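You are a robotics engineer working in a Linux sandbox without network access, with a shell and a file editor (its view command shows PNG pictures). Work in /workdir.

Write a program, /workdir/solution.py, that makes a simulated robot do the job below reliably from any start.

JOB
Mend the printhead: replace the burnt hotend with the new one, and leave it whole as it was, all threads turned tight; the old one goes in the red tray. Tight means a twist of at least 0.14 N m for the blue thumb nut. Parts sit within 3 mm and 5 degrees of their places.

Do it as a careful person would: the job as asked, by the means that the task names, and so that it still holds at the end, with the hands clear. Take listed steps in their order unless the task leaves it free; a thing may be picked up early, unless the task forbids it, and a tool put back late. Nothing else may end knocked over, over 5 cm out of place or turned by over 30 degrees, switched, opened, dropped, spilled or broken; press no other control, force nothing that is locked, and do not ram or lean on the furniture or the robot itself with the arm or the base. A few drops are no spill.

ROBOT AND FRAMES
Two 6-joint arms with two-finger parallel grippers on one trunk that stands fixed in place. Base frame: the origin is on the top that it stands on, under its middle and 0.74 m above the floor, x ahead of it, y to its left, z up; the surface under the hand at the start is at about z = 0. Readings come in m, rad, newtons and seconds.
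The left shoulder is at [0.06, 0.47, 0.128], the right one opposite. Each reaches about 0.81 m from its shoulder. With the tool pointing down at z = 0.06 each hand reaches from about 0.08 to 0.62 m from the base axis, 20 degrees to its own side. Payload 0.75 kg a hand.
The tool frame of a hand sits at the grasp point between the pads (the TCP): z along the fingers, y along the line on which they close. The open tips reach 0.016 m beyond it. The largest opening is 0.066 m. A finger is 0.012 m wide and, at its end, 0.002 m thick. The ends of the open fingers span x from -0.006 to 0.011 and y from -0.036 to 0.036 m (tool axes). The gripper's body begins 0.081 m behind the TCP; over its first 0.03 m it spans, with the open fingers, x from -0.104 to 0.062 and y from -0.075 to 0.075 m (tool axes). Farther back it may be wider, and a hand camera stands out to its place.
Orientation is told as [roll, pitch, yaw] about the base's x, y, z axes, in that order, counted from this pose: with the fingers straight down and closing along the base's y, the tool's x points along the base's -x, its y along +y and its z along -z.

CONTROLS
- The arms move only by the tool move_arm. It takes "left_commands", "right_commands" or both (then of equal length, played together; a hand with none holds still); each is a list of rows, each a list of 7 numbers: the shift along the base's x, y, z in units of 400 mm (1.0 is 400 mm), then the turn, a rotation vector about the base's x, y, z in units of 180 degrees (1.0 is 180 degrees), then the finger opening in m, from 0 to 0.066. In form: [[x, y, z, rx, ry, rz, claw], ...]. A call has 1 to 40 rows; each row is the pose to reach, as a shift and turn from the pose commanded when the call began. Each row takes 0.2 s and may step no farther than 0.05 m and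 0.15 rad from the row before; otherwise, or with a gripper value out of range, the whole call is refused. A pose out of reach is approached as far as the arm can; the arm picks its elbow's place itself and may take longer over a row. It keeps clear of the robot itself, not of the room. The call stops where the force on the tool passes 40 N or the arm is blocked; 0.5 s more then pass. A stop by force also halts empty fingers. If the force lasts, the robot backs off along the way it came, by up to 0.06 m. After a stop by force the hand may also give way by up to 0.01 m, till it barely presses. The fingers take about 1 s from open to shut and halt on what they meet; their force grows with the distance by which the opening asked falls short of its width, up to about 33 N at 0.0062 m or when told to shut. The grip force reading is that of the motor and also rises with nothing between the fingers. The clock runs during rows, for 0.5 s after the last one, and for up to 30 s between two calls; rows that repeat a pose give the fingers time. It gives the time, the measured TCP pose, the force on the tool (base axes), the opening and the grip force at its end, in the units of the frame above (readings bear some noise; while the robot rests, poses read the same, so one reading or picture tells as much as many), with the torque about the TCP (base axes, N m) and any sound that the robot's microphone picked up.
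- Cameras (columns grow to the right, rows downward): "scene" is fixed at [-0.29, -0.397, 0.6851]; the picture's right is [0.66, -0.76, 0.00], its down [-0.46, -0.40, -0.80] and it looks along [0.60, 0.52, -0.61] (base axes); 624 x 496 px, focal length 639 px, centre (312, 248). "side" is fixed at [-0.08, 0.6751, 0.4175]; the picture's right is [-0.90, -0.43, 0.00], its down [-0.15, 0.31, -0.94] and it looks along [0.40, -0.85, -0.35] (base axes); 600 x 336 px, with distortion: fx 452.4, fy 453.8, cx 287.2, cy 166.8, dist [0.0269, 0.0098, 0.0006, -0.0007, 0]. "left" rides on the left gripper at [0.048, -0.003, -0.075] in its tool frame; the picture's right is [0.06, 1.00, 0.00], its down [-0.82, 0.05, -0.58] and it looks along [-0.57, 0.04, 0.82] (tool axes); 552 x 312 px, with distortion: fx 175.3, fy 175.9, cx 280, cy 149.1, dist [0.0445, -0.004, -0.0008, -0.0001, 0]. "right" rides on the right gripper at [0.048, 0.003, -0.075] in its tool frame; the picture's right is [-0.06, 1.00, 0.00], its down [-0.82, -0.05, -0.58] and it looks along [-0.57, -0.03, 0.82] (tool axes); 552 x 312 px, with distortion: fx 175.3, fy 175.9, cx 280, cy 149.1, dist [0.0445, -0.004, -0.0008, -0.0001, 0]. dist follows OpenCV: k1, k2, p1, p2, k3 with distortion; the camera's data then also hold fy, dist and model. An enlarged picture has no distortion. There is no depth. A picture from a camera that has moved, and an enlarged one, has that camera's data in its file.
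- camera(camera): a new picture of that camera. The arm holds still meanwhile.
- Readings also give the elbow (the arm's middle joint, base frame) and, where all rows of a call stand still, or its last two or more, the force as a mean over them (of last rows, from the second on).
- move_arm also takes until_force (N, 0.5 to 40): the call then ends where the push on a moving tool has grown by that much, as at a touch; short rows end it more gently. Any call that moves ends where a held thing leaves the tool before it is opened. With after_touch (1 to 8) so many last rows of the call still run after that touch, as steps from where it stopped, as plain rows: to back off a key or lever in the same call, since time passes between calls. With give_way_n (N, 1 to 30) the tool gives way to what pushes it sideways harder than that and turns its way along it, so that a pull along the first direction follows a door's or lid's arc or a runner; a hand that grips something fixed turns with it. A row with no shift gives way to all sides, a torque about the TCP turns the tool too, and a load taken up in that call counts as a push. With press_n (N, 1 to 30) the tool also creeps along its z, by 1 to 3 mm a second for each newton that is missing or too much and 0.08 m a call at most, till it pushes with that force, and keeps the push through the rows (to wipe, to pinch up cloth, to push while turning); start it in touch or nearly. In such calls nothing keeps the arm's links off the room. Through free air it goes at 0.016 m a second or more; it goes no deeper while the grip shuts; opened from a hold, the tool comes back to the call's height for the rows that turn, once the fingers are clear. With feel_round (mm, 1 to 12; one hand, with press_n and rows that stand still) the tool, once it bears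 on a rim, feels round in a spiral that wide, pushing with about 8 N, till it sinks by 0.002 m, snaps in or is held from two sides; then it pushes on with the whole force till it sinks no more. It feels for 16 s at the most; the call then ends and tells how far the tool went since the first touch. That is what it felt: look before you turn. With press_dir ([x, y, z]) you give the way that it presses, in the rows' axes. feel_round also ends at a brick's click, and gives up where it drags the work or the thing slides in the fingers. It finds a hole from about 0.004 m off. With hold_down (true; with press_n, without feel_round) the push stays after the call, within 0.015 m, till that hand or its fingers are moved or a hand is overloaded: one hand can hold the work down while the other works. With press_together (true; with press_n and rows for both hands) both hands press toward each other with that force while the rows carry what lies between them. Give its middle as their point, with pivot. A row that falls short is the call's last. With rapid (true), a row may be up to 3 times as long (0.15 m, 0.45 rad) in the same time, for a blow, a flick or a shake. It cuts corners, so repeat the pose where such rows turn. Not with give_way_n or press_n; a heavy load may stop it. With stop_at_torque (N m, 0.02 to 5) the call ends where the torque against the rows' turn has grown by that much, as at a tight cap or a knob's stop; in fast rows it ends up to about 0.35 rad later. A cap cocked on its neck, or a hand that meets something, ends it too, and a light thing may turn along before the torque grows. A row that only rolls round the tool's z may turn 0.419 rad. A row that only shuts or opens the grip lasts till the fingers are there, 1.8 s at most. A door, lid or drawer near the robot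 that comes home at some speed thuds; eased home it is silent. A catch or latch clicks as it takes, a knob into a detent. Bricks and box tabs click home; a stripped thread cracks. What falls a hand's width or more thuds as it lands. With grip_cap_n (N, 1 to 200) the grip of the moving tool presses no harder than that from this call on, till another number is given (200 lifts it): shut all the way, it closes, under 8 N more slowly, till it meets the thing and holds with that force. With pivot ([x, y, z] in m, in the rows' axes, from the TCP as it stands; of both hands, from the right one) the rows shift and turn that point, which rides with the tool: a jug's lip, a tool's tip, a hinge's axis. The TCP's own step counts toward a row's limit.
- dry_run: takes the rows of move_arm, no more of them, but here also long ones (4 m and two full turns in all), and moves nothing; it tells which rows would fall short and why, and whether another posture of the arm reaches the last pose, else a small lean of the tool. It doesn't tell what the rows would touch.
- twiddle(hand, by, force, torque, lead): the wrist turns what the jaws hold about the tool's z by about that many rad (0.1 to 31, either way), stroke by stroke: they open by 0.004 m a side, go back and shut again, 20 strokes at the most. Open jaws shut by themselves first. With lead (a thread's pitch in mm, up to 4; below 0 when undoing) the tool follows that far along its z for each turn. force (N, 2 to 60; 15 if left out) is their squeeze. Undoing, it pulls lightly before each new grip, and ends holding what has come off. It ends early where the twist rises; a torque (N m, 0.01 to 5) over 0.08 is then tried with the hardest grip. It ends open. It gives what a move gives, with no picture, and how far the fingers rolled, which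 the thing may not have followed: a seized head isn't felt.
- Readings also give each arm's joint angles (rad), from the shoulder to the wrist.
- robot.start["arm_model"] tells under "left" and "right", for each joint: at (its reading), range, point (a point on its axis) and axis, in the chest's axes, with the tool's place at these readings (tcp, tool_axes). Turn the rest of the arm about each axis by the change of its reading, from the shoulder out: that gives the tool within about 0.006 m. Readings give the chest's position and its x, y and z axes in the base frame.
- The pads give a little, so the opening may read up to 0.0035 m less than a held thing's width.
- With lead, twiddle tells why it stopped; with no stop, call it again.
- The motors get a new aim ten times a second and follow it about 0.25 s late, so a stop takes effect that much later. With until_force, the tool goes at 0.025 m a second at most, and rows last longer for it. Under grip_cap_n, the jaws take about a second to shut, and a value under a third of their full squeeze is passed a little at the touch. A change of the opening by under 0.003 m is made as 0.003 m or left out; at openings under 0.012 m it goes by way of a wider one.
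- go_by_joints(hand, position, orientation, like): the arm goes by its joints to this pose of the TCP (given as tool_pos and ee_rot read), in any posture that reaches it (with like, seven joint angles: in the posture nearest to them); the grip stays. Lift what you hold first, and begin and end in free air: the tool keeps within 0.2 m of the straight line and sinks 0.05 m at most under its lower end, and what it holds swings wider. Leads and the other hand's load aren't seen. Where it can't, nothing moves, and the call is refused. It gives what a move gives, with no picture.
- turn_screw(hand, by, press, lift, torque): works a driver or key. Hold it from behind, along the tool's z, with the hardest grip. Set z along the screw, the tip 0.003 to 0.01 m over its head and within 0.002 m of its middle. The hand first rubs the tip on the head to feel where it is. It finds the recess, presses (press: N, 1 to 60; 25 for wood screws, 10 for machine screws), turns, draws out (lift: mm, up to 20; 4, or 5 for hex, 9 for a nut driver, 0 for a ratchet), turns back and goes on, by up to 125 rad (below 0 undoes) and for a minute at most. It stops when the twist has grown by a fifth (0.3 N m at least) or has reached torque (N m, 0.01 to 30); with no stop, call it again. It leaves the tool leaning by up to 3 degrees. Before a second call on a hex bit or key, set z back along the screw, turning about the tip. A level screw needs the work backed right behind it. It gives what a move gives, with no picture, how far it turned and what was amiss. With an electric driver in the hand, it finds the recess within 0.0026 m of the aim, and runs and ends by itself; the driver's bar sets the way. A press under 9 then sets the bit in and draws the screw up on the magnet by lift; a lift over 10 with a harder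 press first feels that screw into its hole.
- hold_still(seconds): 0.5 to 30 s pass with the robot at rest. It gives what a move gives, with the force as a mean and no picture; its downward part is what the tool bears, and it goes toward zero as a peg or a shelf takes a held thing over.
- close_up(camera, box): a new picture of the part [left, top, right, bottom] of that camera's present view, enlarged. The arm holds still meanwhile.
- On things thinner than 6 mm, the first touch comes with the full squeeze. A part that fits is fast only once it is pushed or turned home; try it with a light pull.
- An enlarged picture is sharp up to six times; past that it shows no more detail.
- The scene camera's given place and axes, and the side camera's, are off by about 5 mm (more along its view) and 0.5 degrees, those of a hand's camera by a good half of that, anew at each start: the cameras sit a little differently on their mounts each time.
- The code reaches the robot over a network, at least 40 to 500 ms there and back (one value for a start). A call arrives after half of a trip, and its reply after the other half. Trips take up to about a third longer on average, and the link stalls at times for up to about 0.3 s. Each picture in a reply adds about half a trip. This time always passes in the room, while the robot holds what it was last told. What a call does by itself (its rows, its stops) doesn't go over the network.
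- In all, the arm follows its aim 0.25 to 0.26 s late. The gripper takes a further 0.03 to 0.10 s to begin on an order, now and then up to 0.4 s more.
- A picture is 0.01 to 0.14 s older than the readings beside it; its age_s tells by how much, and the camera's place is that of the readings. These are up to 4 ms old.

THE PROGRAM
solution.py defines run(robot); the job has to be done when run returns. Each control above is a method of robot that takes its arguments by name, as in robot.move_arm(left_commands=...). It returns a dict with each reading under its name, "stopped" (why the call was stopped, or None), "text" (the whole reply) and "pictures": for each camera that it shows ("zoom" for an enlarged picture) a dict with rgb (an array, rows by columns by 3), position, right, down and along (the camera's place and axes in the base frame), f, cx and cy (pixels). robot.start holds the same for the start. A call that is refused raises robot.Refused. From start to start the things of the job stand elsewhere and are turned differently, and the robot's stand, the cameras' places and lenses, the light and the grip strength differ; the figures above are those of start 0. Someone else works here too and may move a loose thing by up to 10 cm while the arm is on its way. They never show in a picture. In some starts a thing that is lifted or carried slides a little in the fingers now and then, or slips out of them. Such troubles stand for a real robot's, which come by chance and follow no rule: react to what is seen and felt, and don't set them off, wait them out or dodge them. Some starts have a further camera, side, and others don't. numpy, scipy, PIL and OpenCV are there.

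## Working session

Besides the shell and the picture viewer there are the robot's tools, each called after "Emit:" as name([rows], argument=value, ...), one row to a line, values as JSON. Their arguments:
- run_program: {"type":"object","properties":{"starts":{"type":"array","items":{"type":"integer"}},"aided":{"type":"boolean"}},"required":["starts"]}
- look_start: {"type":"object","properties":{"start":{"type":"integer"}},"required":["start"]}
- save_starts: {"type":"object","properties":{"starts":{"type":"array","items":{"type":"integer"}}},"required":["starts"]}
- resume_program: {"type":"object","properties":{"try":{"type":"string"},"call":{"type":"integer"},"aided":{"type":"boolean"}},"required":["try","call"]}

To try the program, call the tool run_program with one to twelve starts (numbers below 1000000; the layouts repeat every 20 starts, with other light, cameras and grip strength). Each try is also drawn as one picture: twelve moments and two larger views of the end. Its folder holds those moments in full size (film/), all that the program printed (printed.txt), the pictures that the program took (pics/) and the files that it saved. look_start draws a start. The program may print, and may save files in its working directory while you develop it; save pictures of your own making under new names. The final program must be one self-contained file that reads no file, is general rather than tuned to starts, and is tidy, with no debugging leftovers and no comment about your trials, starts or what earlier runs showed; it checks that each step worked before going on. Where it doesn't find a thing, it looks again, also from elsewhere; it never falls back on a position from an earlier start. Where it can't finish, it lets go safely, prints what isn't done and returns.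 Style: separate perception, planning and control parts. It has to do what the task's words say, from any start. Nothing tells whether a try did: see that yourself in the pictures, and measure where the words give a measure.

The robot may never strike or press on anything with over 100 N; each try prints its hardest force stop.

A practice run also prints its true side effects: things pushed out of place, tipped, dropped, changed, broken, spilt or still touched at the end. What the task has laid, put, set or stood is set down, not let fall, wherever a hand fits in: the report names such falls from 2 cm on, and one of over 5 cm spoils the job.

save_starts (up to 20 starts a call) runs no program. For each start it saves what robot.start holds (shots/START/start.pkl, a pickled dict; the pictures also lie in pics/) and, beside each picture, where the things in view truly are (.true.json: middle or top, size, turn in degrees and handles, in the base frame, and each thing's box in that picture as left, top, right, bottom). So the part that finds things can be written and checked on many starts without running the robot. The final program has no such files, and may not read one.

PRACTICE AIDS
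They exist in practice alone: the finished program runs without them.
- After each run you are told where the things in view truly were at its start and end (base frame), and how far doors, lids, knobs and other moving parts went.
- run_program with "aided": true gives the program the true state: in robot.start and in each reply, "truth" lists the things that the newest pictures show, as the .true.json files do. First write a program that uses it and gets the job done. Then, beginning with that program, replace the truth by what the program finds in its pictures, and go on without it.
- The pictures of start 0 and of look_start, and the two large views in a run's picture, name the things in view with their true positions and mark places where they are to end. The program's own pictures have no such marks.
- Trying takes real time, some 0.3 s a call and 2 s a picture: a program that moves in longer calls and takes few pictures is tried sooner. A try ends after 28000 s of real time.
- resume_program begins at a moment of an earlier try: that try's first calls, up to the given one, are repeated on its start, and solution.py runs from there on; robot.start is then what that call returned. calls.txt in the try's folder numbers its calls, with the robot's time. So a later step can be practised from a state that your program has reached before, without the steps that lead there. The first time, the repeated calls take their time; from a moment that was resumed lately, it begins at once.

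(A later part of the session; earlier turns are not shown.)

View /workdir/view/a.png

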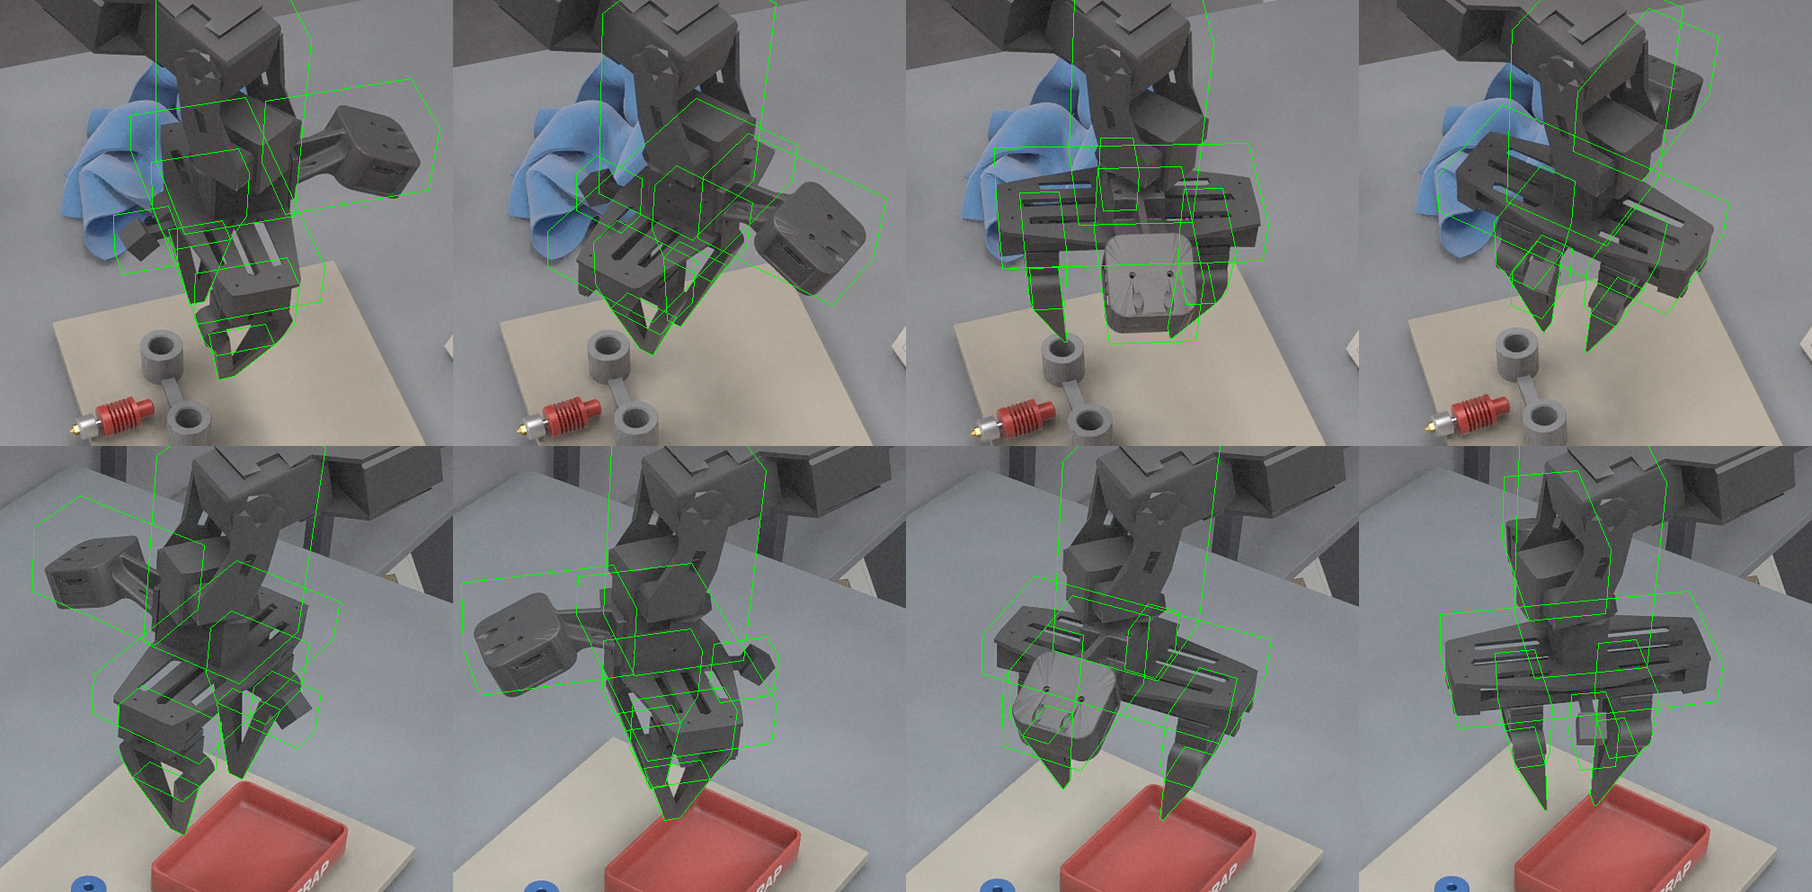

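```bash
cd /workdir; ls; wc -l src/*.py dev/*.py
```

```text
dev
mont.py
pics
runs
shots
solution.py
src
start0
view
  122 src/10_geometry.py
  125 src/20_solids.py
   77 src/30_things.py
  256 src/40_fitting.py
   27 dev/an1.py
   65 dev/ba.py
   40 dev/kin.py
   18 dev/lib.py
   59 dev/model.py
   39 dev/simple.py
   17 dev/t1.py
   36 dev/t2.py
   11 dev/t3.py
   26 dev/t4.py
   28 dev/t5.py
   20 dev/t6.py
  966 total
```

```bash
cd /workdir; cat src/10_geometry.py src/20_solids.py src/30_things.py
```

```text
import itertools

import cv2
import numpy as np
from scipy.spatial import ConvexHull
from scipy.spatial.transform import Rotation

MM = 0.001
DEG = np.pi / 180
X, Y, Z = np.eye(3)


# ======================================================================================
# Geometry: poses are 4 x 4 matrices, lengths are metres
# ======================================================================================

def unit(v):
    return np.asarray(v, float) / np.linalg.norm(v)


def turn(vector):
    return Rotation.from_rotvec(np.array(vector, float)).as_matrix()


def turn_vector(rotation):
    return Rotation.from_matrix(np.array(rotation)).as_rotvec()


def angle_between(a, b):
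    return float(np.arccos(np.clip(unit(a) @ unit(b), -1, 1)))


def swing(a, b):
    """The shortest rotation that takes direction a to direction b."""
    axis = np.cross(a, b)
    if np.linalg.norm(axis) < 1e-9:
        axis = np.cross(a, X if abs(unit(a)[0]) < 0.9 else Y)
    return turn(unit(axis) * angle_between(a, b))


def pose(position=(0, 0, 0), rotation=np.eye(3)):
    result = np.eye(4)
    result[:3, :3], result[:3, 3] = rotation, position
    return result


def inverse(frame):
    return pose(-frame[:3, :3].T @ frame[:3, 3], frame[:3, :3].T)


def carry(frame, points):
    return np.asarray(points, float) @ frame[:3, :3].T + frame[:3, 3]


def shifted(frame, shift):
    return pose(frame[:3, 3] + shift, frame[:3, :3])


def nudged(frame, step):
    """The frame shifted by step[:3] and turned about its origin by step[3:] (base axes)."""
    return pose(frame[:3, 3] + step[:3], turn(step[3:]) @ frame[:3, :3])


def step_between(start, end):
    return np.r_[end[:3, 3] - start[:3, 3], turn_vector(end[:3, :3] @ start[:3, :3].T)]


def heading(frame):
    return float(np.arctan2(frame[1, 0] - frame[0, 1], frame[0, 0] + frame[1, 1]))


FINGERS_DOWN = np.diag([-1.0, 1.0, -1.0])


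def tool_axes(yaw=0.0, lean=0.0):
    """Fingers down, leant so that the camera's side sinks, then turned about the vertical."""
    return turn(Z * yaw) @ turn(-Y * lean) @ FINGERS_DOWN


class Chain:
    """Kinematics of one arm, from the model that the robot gives."""

    MOVING = [0, 1, 3, 4, 5, 6]

    def __init__(self, start, side):
        model = start["arm_model"][side]
        chest = np.array(start["chest position"])
        self.rest = np.array(model["at"])[self.MOVING]
        self.limits = np.array(model["range"])[self.MOVING]
        self.points = np.array(model["point"])[self.MOVING] + chest
        self.axes = np.array([unit(model["axis"][i]) for i in self.MOVING])
        axes = Rotation.from_matrix(np.array(model["tool_axes"]).T).as_matrix()
        self.tool = pose(np.array(model["tcp"]) + chest, axes)

    def lay_out(self, joints):
        """The tool's pose, and each joint's place and axis."""
        turns = Rotation.from_rotvec(self.axes * (joints - self.rest)[:, None]).as_matrix()
        link, points, axes = np.eye(4), [], []
        for rotation, point, axis in zip(turns, self.points, self.axes):
            points.append(carry(link, point))
            axes.append(link[:3, :3] @ axis)
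            link = link @ pose(point - rotation @ point, rotation)
        return link @ self.tool, np.array(points), np.array(axes)

    def forward(self, joints):
        return self.lay_out(joints)[0]

    def jacobian(self, joints):
        tool, points, axes = self.lay_out(joints)
        return tool, np.vstack([np.cross(axes, tool[:3, 3] - points).T, axes.T])

    def solve(self, target, seed):
        """The joint angles near seed that give the target pose, or None."""
        joints = np.array(seed, float)
        for _ in range(40):
            tool, jacobian = self.jacobian(joints)
            error = step_between(tool, target)
            if np.abs(error).max() < 1e-6:
                return joints
            step = np.linalg.solve(jacobian.T @ jacobian + 1e-6 * np.eye(6), jacobian.T @ error)
            joints += step / max(1.0, np.abs(step).max() / 0.4)
        return None


# ======================================================================================
# Shapes: every thing is a few convex solids, each of one paint
# ======================================================================================

PAINTS = {
    "nothing": (128, 128, 128), "finger": (28, 27, 27), "table": (115, 120, 130),
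    "board": (160, 148, 125), "label": (205, 200, 192), "grey": (100, 100, 105),
    "black": (45, 45, 48), "steel": (135, 135, 138), "burnt": (58, 44, 35),
    "orange": (185, 95, 42), "blue": (35, 70, 150), "red": (160, 40, 38),
    "bore": (14, 20, 40), "brass": (170, 130, 45),
}
PAINT = {name: index for index, name in enumerate(PAINTS)}


class Solid:
    """The convex hull of some corners (in mm). Edges of a rough solid are not measured."""

    def __init__(self, corners, paint, rough=False):
        self.corners = np.array(corners, float) * MM
        self.paint, self.rough = PAINT[paint], rough
        hull = ConvexHull(self.corners)
        self.planes = hull.equations[np.unique(hull.equations.round(7), axis=0, return_index=True)[1]]
        self.middle = (self.corners.min(axis=0) + self.corners.max(axis=0)) / 2
        self.radius = np.linalg.norm(self.corners - self.middle, axis=1).max()
        face, corner = np.nonzero(hull.neighbors > np.arange(len(hull.neighbors))[:, None])
        normals = hull.equations[np.c_[face, hull.neighbors[face, corner]], :3]
        ends = np.c_[hull.simplices[face, (corner + 1) % 3], hull.simplices[face, (corner + 2) % 3]]
        flatness = (normals[:, 0] * normals[:, 1]).sum(axis=1)
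        self.edges, self.edge_normals = ends[flatness < 0.99999], normals[flatness < 0.99999]

    def entry(self, origin, rays):
        """How far each unit ray goes before it enters the solid (inf where it misses)."""
        result = np.full(len(rays), np.inf)
        offset = self.middle - origin
        near = np.flatnonzero(offset @ offset - (rays @ offset) ** 2 < self.radius ** 2)
        slope = rays[near] @ self.planes[:, :3].T
        reach = -(self.planes[:, :3] @ origin + self.planes[:, 3]) / (slope + 1e-15)
        enter = np.where(slope < 0, reach, -np.inf).max(axis=1)
        leave = np.where(slope < 0, np.inf, reach).min(axis=1)
        hit = (enter < leave) & (enter > 0)
        result[near[hit]] = enter[hit]
        return result

    def distance(self, points):
        """A lower bound on the distance of each point from the solid, below zero inside."""
        return (points @ self.planes[:, :3].T + self.planes[:, 3]).max(axis=1)


def block(xs, ys, zs, paint, rough=False, bevel=0.0):
    corners = np.array(list(itertools.product(xs, ys, zs)), float)
    if bevel:
        inward = np.sign(corners.mean(axis=0) - corners) * bevel
        corners = np.concatenate([corners + inward * (1 - axis) for axis in (X, Y, Z)])
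    return Solid(corners, paint, rough)


def drum(profile, paint, at=(0, 0), sides=36, rough=False):
    """A solid of revolution about z from (radius, height) pairs."""
    angles = np.arange(sides) * 2 * np.pi / sides
    return Solid([(at[0] + radius * np.cos(a), at[1] + radius * np.sin(a), height)
                  for radius, height in profile for a in angles], paint, rough)


def rod(radius, zs, paint, at=(0, 0), sides=36, rough=False):
    return drum([(radius, z) for z in zs], paint, at, sides, rough)


def slab(half_x, half_y, corner, zs, paint, at=(0, 0), rough=False):
    """A block with rounded upright edges."""
    angles = (np.arange(20) + 0.5) * np.pi / 10
    reach = corner / np.cos(np.pi / 20)
    return Solid([(at[0] + np.sign(np.cos(a)) * (half_x - corner) + reach * np.cos(a),
                   at[1] + np.sign(np.sin(a)) * (half_y - corner) + reach * np.sin(a), z)
                  for a in angles for z in zs], paint, rough)


class Body:
    """A shape at its believed pose.

    slack is how far that belief may be off (three shifts, three turns, base axes); a body
    without slack is taken as known. A body that rides moves with the hand's camera.
    """

    def __init__(self, name, solids, frame, slack=None, rides=False):
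        self.name, self.solids, self.pose = name, solids, np.array(frame)
        self.slack = None if slack is None else np.array(slack, float)
        self.rides = rides

    @property
    def position(self):
        return self.pose[:3, 3].copy()

    @property
    def axis(self):
        return self.pose[:3, 2].copy()

    def entry(self, origin, rays):
        """Range and paint of what each ray meets first on this body."""
        local_origin, local_rays = carry(inverse(self.pose), origin), rays @ self.pose[:3, :3]
        ranges = np.array([solid.entry(local_origin, local_rays) for solid in self.solids])
        first = ranges.argmin(axis=0)
        return ranges.min(axis=0), np.array([solid.paint for solid in self.solids])[first]

    def distance(self, points):
        local = carry(inverse(self.pose), points)
        return np.min([solid.distance(local) for solid in self.solids], axis=0)


def slack(shift_mm, turn_deg, rise_mm=None, tilt_deg=None):
    """Uncertainty of a pose; height and tilt may be known better or worse than the rest."""
    rise_mm = shift_mm if rise_mm is None else rise_mm
    tilt_deg = turn_deg if tilt_deg is None else tilt_deg
    return np.r_[np.array([shift_mm, shift_mm, rise_mm]) * MM,
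                 np.array([tilt_deg, tilt_deg, turn_deg]) * DEG]


def cast(bodies, origin, rays):
    """Range, paint and body number of what each ray meets first."""
    ranges, paints = map(np.array, zip(*(body.entry(origin, rays) for body in bodies)))
    owner = ranges.argmin(axis=0)
    nearest = ranges.min(axis=0)
    paint = np.where(np.isinf(nearest), PAINT["nothing"], paints[owner, np.arange(len(rays))])
    return nearest, paint, np.where(np.isinf(nearest), -1, owner)


# ======================================================================================
# The things of the job, in mm. The stand's frame is on the board under its middle, with y
# along its length; the board uses the same frame. Loose parts have theirs in their middle.
# ======================================================================================

BOARD_THICKNESS = 12 * MM
BOARD_X, BOARD_Y = (-95, 125), (-300, 300)
STUD_SPAN = 38
STUD_TOP = 97 * MM
PLATE_TOP = 60 * MM
BOTH = (-1, 1)

TABLE = [block((-500, 700), (-900, 900), (-40, -12), "table", rough=True)]
BOARD = [block(BOARD_X, BOARD_Y, (-12, 0), "board", bevel=1.5),
         block((-34, -26), (160, 230), (0, 4), "grey", rough=True),
         *(rod(15, (0, 25.7), "grey", (-30, y)) for y in (160, 230)),
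         *(block((sx * x, sx * 51.5), (sy * y, sy * 71.5), (0, 4.5), "orange")
           for sx in BOTH for sy in BOTH for x, y in ((45.5, 49.5), (29.5, 65.5)))]
STAND = [block((-45, 45), (-65, 65), (0, 14), "black", bevel=1.0),
         block((-27, 27), (-55, 55), (50, 60), "black", bevel=0.5),
         rod(18.5, (60, 60.2), "steel"),
         *(block((-16, 16), (s * 36, s * 52), (14, 50), "steel") for s in BOTH),
         *(rod(7, (60, 80), "steel", (0, s * STUD_SPAN), 6) for s in BOTH),
         *(rod(2.5, (80, 97), "steel", (0, s * STUD_SPAN), 12) for s in BOTH),
         *(rod(2.7, (60, 61.7), "steel", (sx * 20, sy * 48), 16) for sx in BOTH for sy in BOTH)]
TRAY = [slab(45, 60, 8.3, (0, 23), "red")]

COVER_TOP, COVER_FOOT, COVER_WIDTH = 14.5 * MM, -14.5 * MM, 54 * MM
COVER = [block((-9, 9), (-STUD_SPAN, STUD_SPAN), (4.5, 14.3), "orange"),
         block((-21, 21), (-16, 16), (4.5, 14.3), "orange"),
         *(rod(10, (4.5, 14.3), "orange", (0, s * STUD_SPAN)) for s in BOTH),
         *(block((s * 19, s * 21), (-16, 16), (-14.5, 14.3), "orange") for s in BOTH),
         *(block((s * 21, s * 27), (-14, 14), (-14, 13.9), "black") for s in BOTH)]

NUT_TOP, NUT_FOOT, NUT_WIDTH = 6.5 * MM, -6.5 * MM, 20 * MM
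NUT = [drum([(9.55, -2.9), (10.4, -2.05), (10.4, 5.65), (9.55, 6.5)], "blue"),
       rod(6.5, (-6.5, -2.9), "blue"),
       rod(3, (-6.55, 6.55), "bore", sides=20)]

HOTEND_TOP, HOTEND_TIP, HOTEND_WIDTH = 30.5 * MM, -30.5 * MM, 22 * MM


def hotend_shape(paint, block_paint):
    return [drum([(0.5, -30.5), (3.3, -27.5), (3.3, -24.5)], "brass", sides=12, rough=True),
            rod(7.9, (-24.5, -13), block_paint),
            rod(2, (-13, -8), "steel", sides=12, rough=True),
            rod(10.9, (-8, 17.5), paint),
            drum([(5.9, 17.5), (5.9, 28.4), (4.6, 29.5)], paint),
            rod(3, (29.5, 30.5), "black", sides=12, rough=True)]


NEW_HOTEND, BURNT_HOTEND = hotend_shape("red", "steel"), hotend_shape("burnt", "burnt")

# Where the parts belong, in the stand's frame.
HOTEND_SEAT = pose((0, 0, 62.5 * MM))
COVER_SEAT = pose((0, 0, 75.5 * MM))
NUT_SEATS = {s: pose((0, s * STUD_SPAN * MM, 96.5 * MM)) for s in BOTH}

FINGERTIP = 16 * MM
FULL_OPENING = 0.066


def finger_shape(opening):
    """Both fingers in the tool frame: the tapering ends exactly, the rest as an envelope."""
    half = opening / 2 / MM
    tip, middle = ((-1.5, 8.55), (-0.1, 1.55), 16), ((-18.2, 17.35), (4.55, 22.6), -30)
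    knuckle, root = ((-28, 27), (4.5, 26), -48), ((-28, 27), (4.5, 28), -82)
    return [Solid([(x, s * (half + y), z) for xs, ys, z in sections for x in xs for y in ys], "finger", rough)
            for s in BOTH for sections, rough in (((tip, middle), False), ((middle, knuckle, root), True))]


GRIPPER = [block((-36, 36), (-75, 75), (-108, -81), "finger"),
           block((-32, 32), (-32, 32), (-225, -108), "finger"),
           block((30, 63), (-10, 10), (-92, -64), "finger"),
           block((-118, -30), (-23, 23), (-146, -102), "finger")]
```

```bash
cd /workdir; cat src/40_fitting.py; cat dev/lib.py dev/simple.py
```

```text
# ======================================================================================
# Perception, part 1: pictures, and fitting shapes to the edges in them
# ======================================================================================

def tones(rgb):
    """Two colour ratios and the brightness, as logarithms: their steps ignore the light."""
    level = np.log(np.asarray(rgb, np.float32) + 12)
    return np.stack([level[..., 0] - level[..., 1], level[..., 2] - level[..., 1],
                     0.5 * level.mean(axis=-1)], axis=-1)


PAINT_TONES = tones(list(PAINTS.values()))


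class Picture:
    """A picture without lens distortion, and the place that was read for its camera."""

    def __init__(self, data):
        self.focal = np.array([data["f"], data.get("fy", data["f"])], float)
        self.centre = np.array([data["cx"], data["cy"]], float) - 0.5
        self.rgb = np.ascontiguousarray(data["rgb"])
        if "dist" in data:
            matrix = np.r_[np.c_[np.diag(self.focal), self.centre], [[0, 0, 1]]]
            maps = cv2.initUndistortRectifyMap(matrix, np.array(data["dist"], float), None, matrix,
                                               self.rgb.shape[1::-1], cv2.CV_32FC1)
            self.rgb = cv2.remap(self.rgb, *maps, cv2.INTER_LINEAR, borderMode=cv2.BORDER_REPLICATE)
        self.size = np.array(self.rgb.shape[1::-1])
        axes = np.array([data["right"], data["down"], data["along"]]).T
        self.read_pose = pose(data["position"], Rotation.from_matrix(axes).as_matrix())
        self.smooth = cv2.GaussianBlur(self.rgb.astype(np.float32), (0, 0), 0.7)

    def project(self, camera, points):
        local = carry(inverse(camera), points)
        depth = np.maximum(local[..., 2:], 1e-4)
        return local[..., :2] / depth * self.focal + self.centre, depth[..., 0]

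    def rays(self, camera, pixels):
        flat = (np.asarray(pixels, float) - self.centre) / self.focal
        local = np.concatenate([flat, np.ones_like(flat[..., :1])], axis=-1)
        return local / np.linalg.norm(local, axis=-1, keepdims=True) @ camera[:3, :3].T

    def shows(self, pixels, margin=0.0):
        return np.all((pixels >= margin) & (pixels <= self.size - 1 - margin), axis=-1)

    def sample(self, pixels):
        pixels = pixels.astype(np.float32)
        return cv2.remap(self.smooth, pixels[..., 0], pixels[..., 1], cv2.INTER_LINEAR,
                         borderMode=cv2.BORDER_REPLICATE)


class Outline:
    """Points on the bodies' visible edges in one picture, and where the picture has them."""

    SPACING = 6.0
    CHOICES = 3

    def __init__(self, picture, camera, bodies, measured):
        self.picture = picture
        found = [self._along_edges(camera, body, number, solid)
                 for number, body in enumerate(bodies) if measured[number]
                 for solid in body.solids if not solid.rough]
        self.local, self.owner, self.paint, self.pixels, self.normals = map(np.concatenate, zip(*found))
        self._keep_visible(camera, bodies)

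    def _along_edges(self, camera, body, number, solid):
        eye = carry(inverse(body.pose), camera[:3, 3])
        ends = solid.corners[solid.edges]
        facing = np.einsum("efk,ek->ef", solid.edge_normals, eye - ends[:, 0]) > 0
        ends = ends[facing[:, 0] != facing[:, 1]]
        _, depth = self.picture.project(camera, carry(body.pose, ends))
        lengths = np.linalg.norm(ends[:, 1] - ends[:, 0], axis=1)
        counts = np.minimum(lengths * self.picture.focal[0] / np.maximum(depth.mean(axis=1), 0.05)
                            / self.SPACING, 300)
        total = np.r_[0, np.cumsum(counts)]
        marks = np.arange(0.5, total[-1])
        edge = np.searchsorted(total, marks) - 1
        span = ends[edge, 1] - ends[edge, 0]
        local = ends[edge, 0] + span * ((marks - total[edge]) / counts[edge])[:, None]
        pixels, depth = self.picture.project(camera, carry(body.pose, local))
        ahead, _ = self.picture.project(camera, carry(body.pose, local + 1e-3 * span))
        normals = (ahead - pixels)[:, ::-1] * [1, -1]
        normals /= np.linalg.norm(normals, axis=1, keepdims=True) + 1e-12
        keep = self.picture.shows(pixels, 4) & (depth > 0.02)
        return (local[keep], np.full(keep.sum(), number), np.full(keep.sum(), solid.paint),
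                pixels[keep], normals[keep])

    def _keep_visible(self, camera, bodies):
        """Keeps the points that nothing hides and that part two paints of some contrast."""
        eye = camera[:3, 3]
        offsets = np.array([0, -0.5, 0.5, -2.0, 2.0])[:, None, None] * self.normals
        rays = self.picture.rays(camera, (self.pixels + offsets).reshape(-1, 2))
        ranges, paints, _ = (values.reshape(5, -1) for values in cast(bodies, eye, rays))
        self.ranges = np.linalg.norm(self.points(bodies) - eye, axis=1)
        self.sides = paints[1:3].T
        contrast = np.linalg.norm(PAINT_TONES[paints[2]] - PAINT_TONES[paints[1]], axis=1)
        by_finger = (paints == PAINT["finger"]).any(axis=0) & (self.paint != PAINT["finger"])
        keep = ((ranges[0] > self.ranges - 0.3 * MM) & (contrast > 0.2) & ~by_finger
                & (paints[1] == paints[3]) & (paints[2] == paints[4])
                & (paints[1:3] == self.paint).any(axis=0) & (paints != PAINT["nothing"]).all(axis=0))
        for name in ("local", "owner", "paint", "pixels", "normals", "sides", "ranges"):
            setattr(self, name, getattr(self, name)[keep])

    def points(self, bodies):
        frames = np.array([body.pose for body in bodies])[self.owner]
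        return np.einsum("nij,nj->ni", frames[:, :3, :3], self.local) + frames[:, :3, 3]

    def _rate(self, before, after):
        """From -1 to 1: how well the tones on both sides of each point fit its two paints."""
        wanted = PAINT_TONES[self.sides][:, None]
        change = wanted[:, :, 1] - wanted[:, :, 0]
        size = np.linalg.norm(change, axis=-1)
        along = ((after - before) * change).sum(axis=-1) / size
        across = np.sqrt(np.maximum(((after - before) ** 2).sum(axis=-1) - along ** 2, 0))
        off_colour = sum(np.maximum(np.linalg.norm((side - wanted[:, :, k])[..., :2], axis=-1) - 0.25
                                    - 0.4 * np.linalg.norm(wanted[:, :, k, :2], axis=-1), 0)
                         for k, side in enumerate((before, after)))
        return np.tanh(1.5 * (along - 0.5 * across) / size - 2 * off_colour)

    def rate_turns(self, camera, turns):
        """How well the outline fits if the camera is in truth turned by each of the turns."""
        local = np.einsum("ni,kij->nkj", self.picture.rays(camera, self.pixels), turns @ camera[:3, :3])
        pixels = local[..., :2] / local[..., 2:] * self.picture.focal + self.picture.centre
        before, after = (tones(self.picture.sample(pixels + k * self.normals[:, None])) for k in (-2.5, 2.5))
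        return (np.maximum(self._rate(before, after), 0) * self.picture.shows(pixels, 3)).sum(axis=0)

    def scan(self, reach):
        """Rates each offset across each edge by how well its colours fit the two paints."""
        self.offsets = np.arange(-reach, reach + 1)
        steps = np.arange(-reach - 2, reach + 3)[None, :, None]
        line = self.pixels[:, None] + steps * self.normals[:, None]
        tangent = self.normals[:, None, ::-1] * [1, -1]
        colours = sum(self.picture.sample(line + k * tangent) for k in (-1.2, 0, 1.2)) / 3
        seen = tones(colours)
        before, after = (seen[:, :-4] + seen[:, 1:-3]) / 2, (seen[:, 3:-1] + seen[:, 4:]) / 2
        self.rating = self._rate(before, after)
        self.rating[~self.picture.shows(line[:, 2:-2], 1)] = 0
        self.slope = np.linalg.norm(colours[:, 3:-1] - colours[:, 1:-3], axis=-1)

    def pick_candidates(self):
        """The few best edges on each scan line, to a fraction of a pixel."""
        left, here, right = self.slope[:, :-2], self.slope[:, 1:-1], self.slope[:, 2:]
        peak = (here > left) & (here >= right) & (self.rating[:, 1:-1] > 0.3)
        merit = np.where(peak, self.rating[:, 1:-1], 0)
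        exact = self.offsets[1:-1] + 0.5 * (right - left) / np.maximum(2 * here - left - right, 1e-6)
        best = np.argsort(-merit, axis=1)[:, :self.CHOICES]
        self.merit = np.take_along_axis(merit, best, axis=1)
        self.found = np.where(self.merit > 0, np.take_along_axis(exact, best, axis=1), 1e4)

    def noise(self):
        """The misfit in pixels that a good match has, from picture and shape together."""
        return np.hypot(0.5, 0.15 * MM * self.picture.focal[0] / self.ranges)

    def misfit(self, camera, bodies, tolerance):
        """Each point's distance from its likeliest edge, and the weight that this deserves."""
        pixels, _ = self.picture.project(camera, self.points(bodies))
        gaps = self.found - ((pixels - self.pixels) * self.normals).sum(axis=1)[:, None]
        width = np.maximum(tolerance, 1.5 * self.noise())[:, None]
        trust = self.merit / (1 + (gaps / width) ** 2) ** 2
        rows, choice = np.arange(len(gaps)), trust.argmax(axis=1)
        return gaps[rows, choice], trust[rows, choice]

    def gradient(self, camera, bodies):
        """The points, and how fast each crosses its edge in the picture as it shifts."""
        points = self.points(bodies)
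        local = carry(inverse(camera), points)
        flat = self.normals * self.picture.focal / local[:, 2:]
        depthwise = -(flat * local[:, :2]).sum(axis=1) / local[:, 2]
        return points, np.c_[flat, depthwise] @ camera[:3, :3].T


class Fit:
    """Moves a camera and the bodies that have slack until their edges lie on the pictures'."""

    REDUNDANCY = 6.0

    def __init__(self, pictures, camera, camera_slack, bodies, only=None):
        self.pictures, self.bodies = pictures, bodies
        self.camera, self.camera_slack = np.array(camera), camera_slack
        self.measured = [only is None and body.name != "fingers" or only is not None and body in only
                         for body in bodies]
        self.free = [n for n, body in enumerate(bodies) if body.slack is not None and self.measured[n]]
        self.travel = np.zeros(6 * (1 + len(self.free)))
        self.outlines, self.spread = [], None

    def run(self, reaches):
        """reaches: how far from the expected edges to search in each round, in metres."""
        for reach in reaches:
            self._trace(reach)
            for share in (0.6, 0.4, 0.25, 0.15, 0.1):
                self._improve(share)
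        return self

    def search(self, spread):
        """Turns the camera to where the first picture fits best, for a start far off."""
        outline = Outline(self.pictures[0], self.camera, self.bodies,
                          [wanted and not body.rides for wanted, body in zip(self.measured, self.bodies)])
        if len(outline.owner):
            grid = list(itertools.product(np.linspace(-spread, spread, 15), repeat=3))
            turns = Rotation.from_rotvec(grid).as_matrix()
            ratings = np.concatenate([outline.rate_turns(self.camera, part) for part in np.array_split(turns, 8)])
            self.move_camera(pose(self.camera[:3, 3], turns[ratings.argmax()] @ self.camera[:3, :3]))
        return self

    def _trace(self, reach):
        outlines = [Outline(p, self.camera, self.bodies, self.measured) for p in self.pictures]
        self.outlines = [outline for outline in outlines if len(outline.owner)]
        for outline in self.outlines:
            pixels = reach * outline.picture.focal[0] / np.median(outline.ranges)
            outline.scan(int(np.clip(pixels, 3, 80)))
            outline.pick_candidates()

    def _improve(self, share):
        limits = np.concatenate([np.full(6, 1e-9) if self.camera_slack is None else self.camera_slack]
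                                + [self.bodies[n].slack for n in self.free])
        normal = np.diag(1 / np.maximum(limits, 1e-9) ** 2)
        pull = -normal @ self.travel
        for outline in self.outlines:
            gaps, trust = outline.misfit(self.camera, self.bodies, share * outline.offsets[-1])
            points, gradient = outline.gradient(self.camera, self.bodies)
            rows = np.zeros((len(gaps), len(self.travel)))
            stays = ~np.array([body.rides for body in self.bodies])[outline.owner]
            rows[stays, :6] = -np.c_[gradient, np.cross(points - self.camera[:3, 3], gradient)][stays]
            for k, number in enumerate(self.free, 1):
                mine, pivot = outline.owner == number, self.bodies[number].position
                rows[mine, 6 * k:6 * k + 6] = np.c_[gradient, np.cross(points - pivot, gradient)][mine]
            weight = trust / outline.noise() ** 2 / self.REDUNDANCY
            normal += rows.T @ (rows * weight[:, None])
            pull += rows.T @ (weight * gaps)
        covariance = np.linalg.inv(normal)
        self.spread = np.sqrt(np.diag(covariance))
        self._apply(covariance @ pull)

    def _apply(self, step):
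        self.travel += step
        for k, number in enumerate(self.free, 1):
            self.bodies[number].pose = nudged(self.bodies[number].pose, step[6 * k:6 * k + 6])
        self.move_camera(nudged(self.camera, step[:6]))

    def move_camera(self, camera):
        for body in self.bodies:
            if body.rides:
                body.pose = camera @ inverse(self.camera) @ body.pose
        self.camera = camera

    def support(self, *bodies):
        """The share of these bodies' edge points that lie on a real edge, and their number."""
        numbers = [n for n, body in enumerate(self.bodies) if body in bodies]
        good = total = 0
        for outline in self.outlines:
            gaps, _ = outline.misfit(self.camera, self.bodies, 0)
            mine = np.isin(outline.owner, numbers)
            good += np.sum(np.abs(gaps[mine]) < 2.5 * outline.noise()[mine])
            total += mine.sum()
        return good / max(total, 1), int(good)
import sys,glob,pickle,json,os
def load(*pats):
    g={}
    for f in sorted(glob.glob('/workdir/src/*.py')):
        if not pats or any(os.path.basename(f).startswith(p) for p in pats):
            exec(compile(open(f).read(),f,'exec'),g)
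    return g
class Log:
    def __init__(s,robot):
        s.r=robot; s.start=robot.start; s.Refused=robot.Refused; s.log=[('start',{},s.strip(robot.start))]
    def strip(s,r):
        r=dict(r); r['pictures']={k:{a:b for a,b in p.items() if a!='rgb'} for k,p in r.get('pictures',{}).items()}; return r
    def __getattr__(s,n):
        f=getattr(s.r,n)
        def g(**k):
            r=f(**k); s.log.append((n,k,s.strip(r))); return r
        return g
    def save(s,extra=None): pickle.dump((s.log,extra),open('log.pkl','wb'))
import lib
globals().update(lib.load('10'))
BAND=np.array([7,11,-9,3,4,7])*1e-3
class SArm:
    def __init__(s,robot,h):
        s.r=robot;s.h=h;s.K=Chain(robot.start,h);s.aim=s.K.rest.copy();s.w=0.066;s.take(robot.start)
    def take(s,r):
        s.last=r; s.T=pose(r[s.h+'_tool_pos'],Rotation.from_euler('xyz',r[s.h+'_ee_rot']).as_matrix()@FINGERS_DOWN)
        s.q=s.K.solve(s.T,np.array(r[s.h+'_joint angles'])[Chain.MOVING]); s.width=r[s.h+'_width']
    def play(s,seq,**k):
        for i in range(0,len(seq),40):
            T0=s.K.forward(s.aim); rows=[]
            for q in seq[i:i+40]:
                d=step_between(T0,s.K.forward(q)); rows.append([float(x) for x in (*(d[:3]/0.4),*(d[3:]/np.pi),s.w)])
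            r=s.r.move_arm(**{s.h+'_commands':rows},**k); s.aim=q.copy(); s.take(r)
            if r['stopped']: s.aim=s.q.copy(); print('STOP',r['stopped']); break
        return r
    def line(s,q,step=0.035):
        n=1
        while True:
            seq=[s.aim+(q-s.aim)*i/n for i in range(n+1)]
            Ts=[s.K.forward(x) for x in seq]; d=np.array([step_between(a,b) for a,b in zip(Ts,Ts[1:])])
            if np.linalg.norm(d[:,:3],axis=1).max()<step and np.linalg.norm(d[:,3:],axis=1).max()<0.13: return seq[1:]
            n+=1
    def dither(s,q,a=2.0,n=10): return [q+BAND*a*(-1)**k*(1-k/n) for k in range(n+1)]
    def go(s,T,dither=True,seed=None,**k):
        q=s.K.solve(T,s.aim if seed is None else seed)
        r=s.play(s.line(q)+(s.dither(q) if dither else []),**k)
        if dither: s.aim=s.q.copy()
        return r
    def grip(s,w,n=1,**k):
        s.w=w; return s.play([s.aim]*n,**k)
def proj(p,P):
    d=np.array(P)-p['position']; z=d@p['along']
    return np.array([p['cx']+p['f']*(d@p['right'])/z,p['cy']+p['f']*(d@p['down'])/z]),z
def zoom(robot,cam,p,P,rad):
    uv,z=proj(p,P); H,W=p['rgb'].shape[:2]; h=min(max(p['f']*rad/z,H/12),H/2-1); w=h*W/H
    u=np.clip(uv[0],w,W-w); v=np.clip(uv[1],h,H-h)
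    return robot.close_up(camera=cam,box=[int(u-w),int(v-h),int(u+w),int(v+h)])['pictures']['zoom']
```

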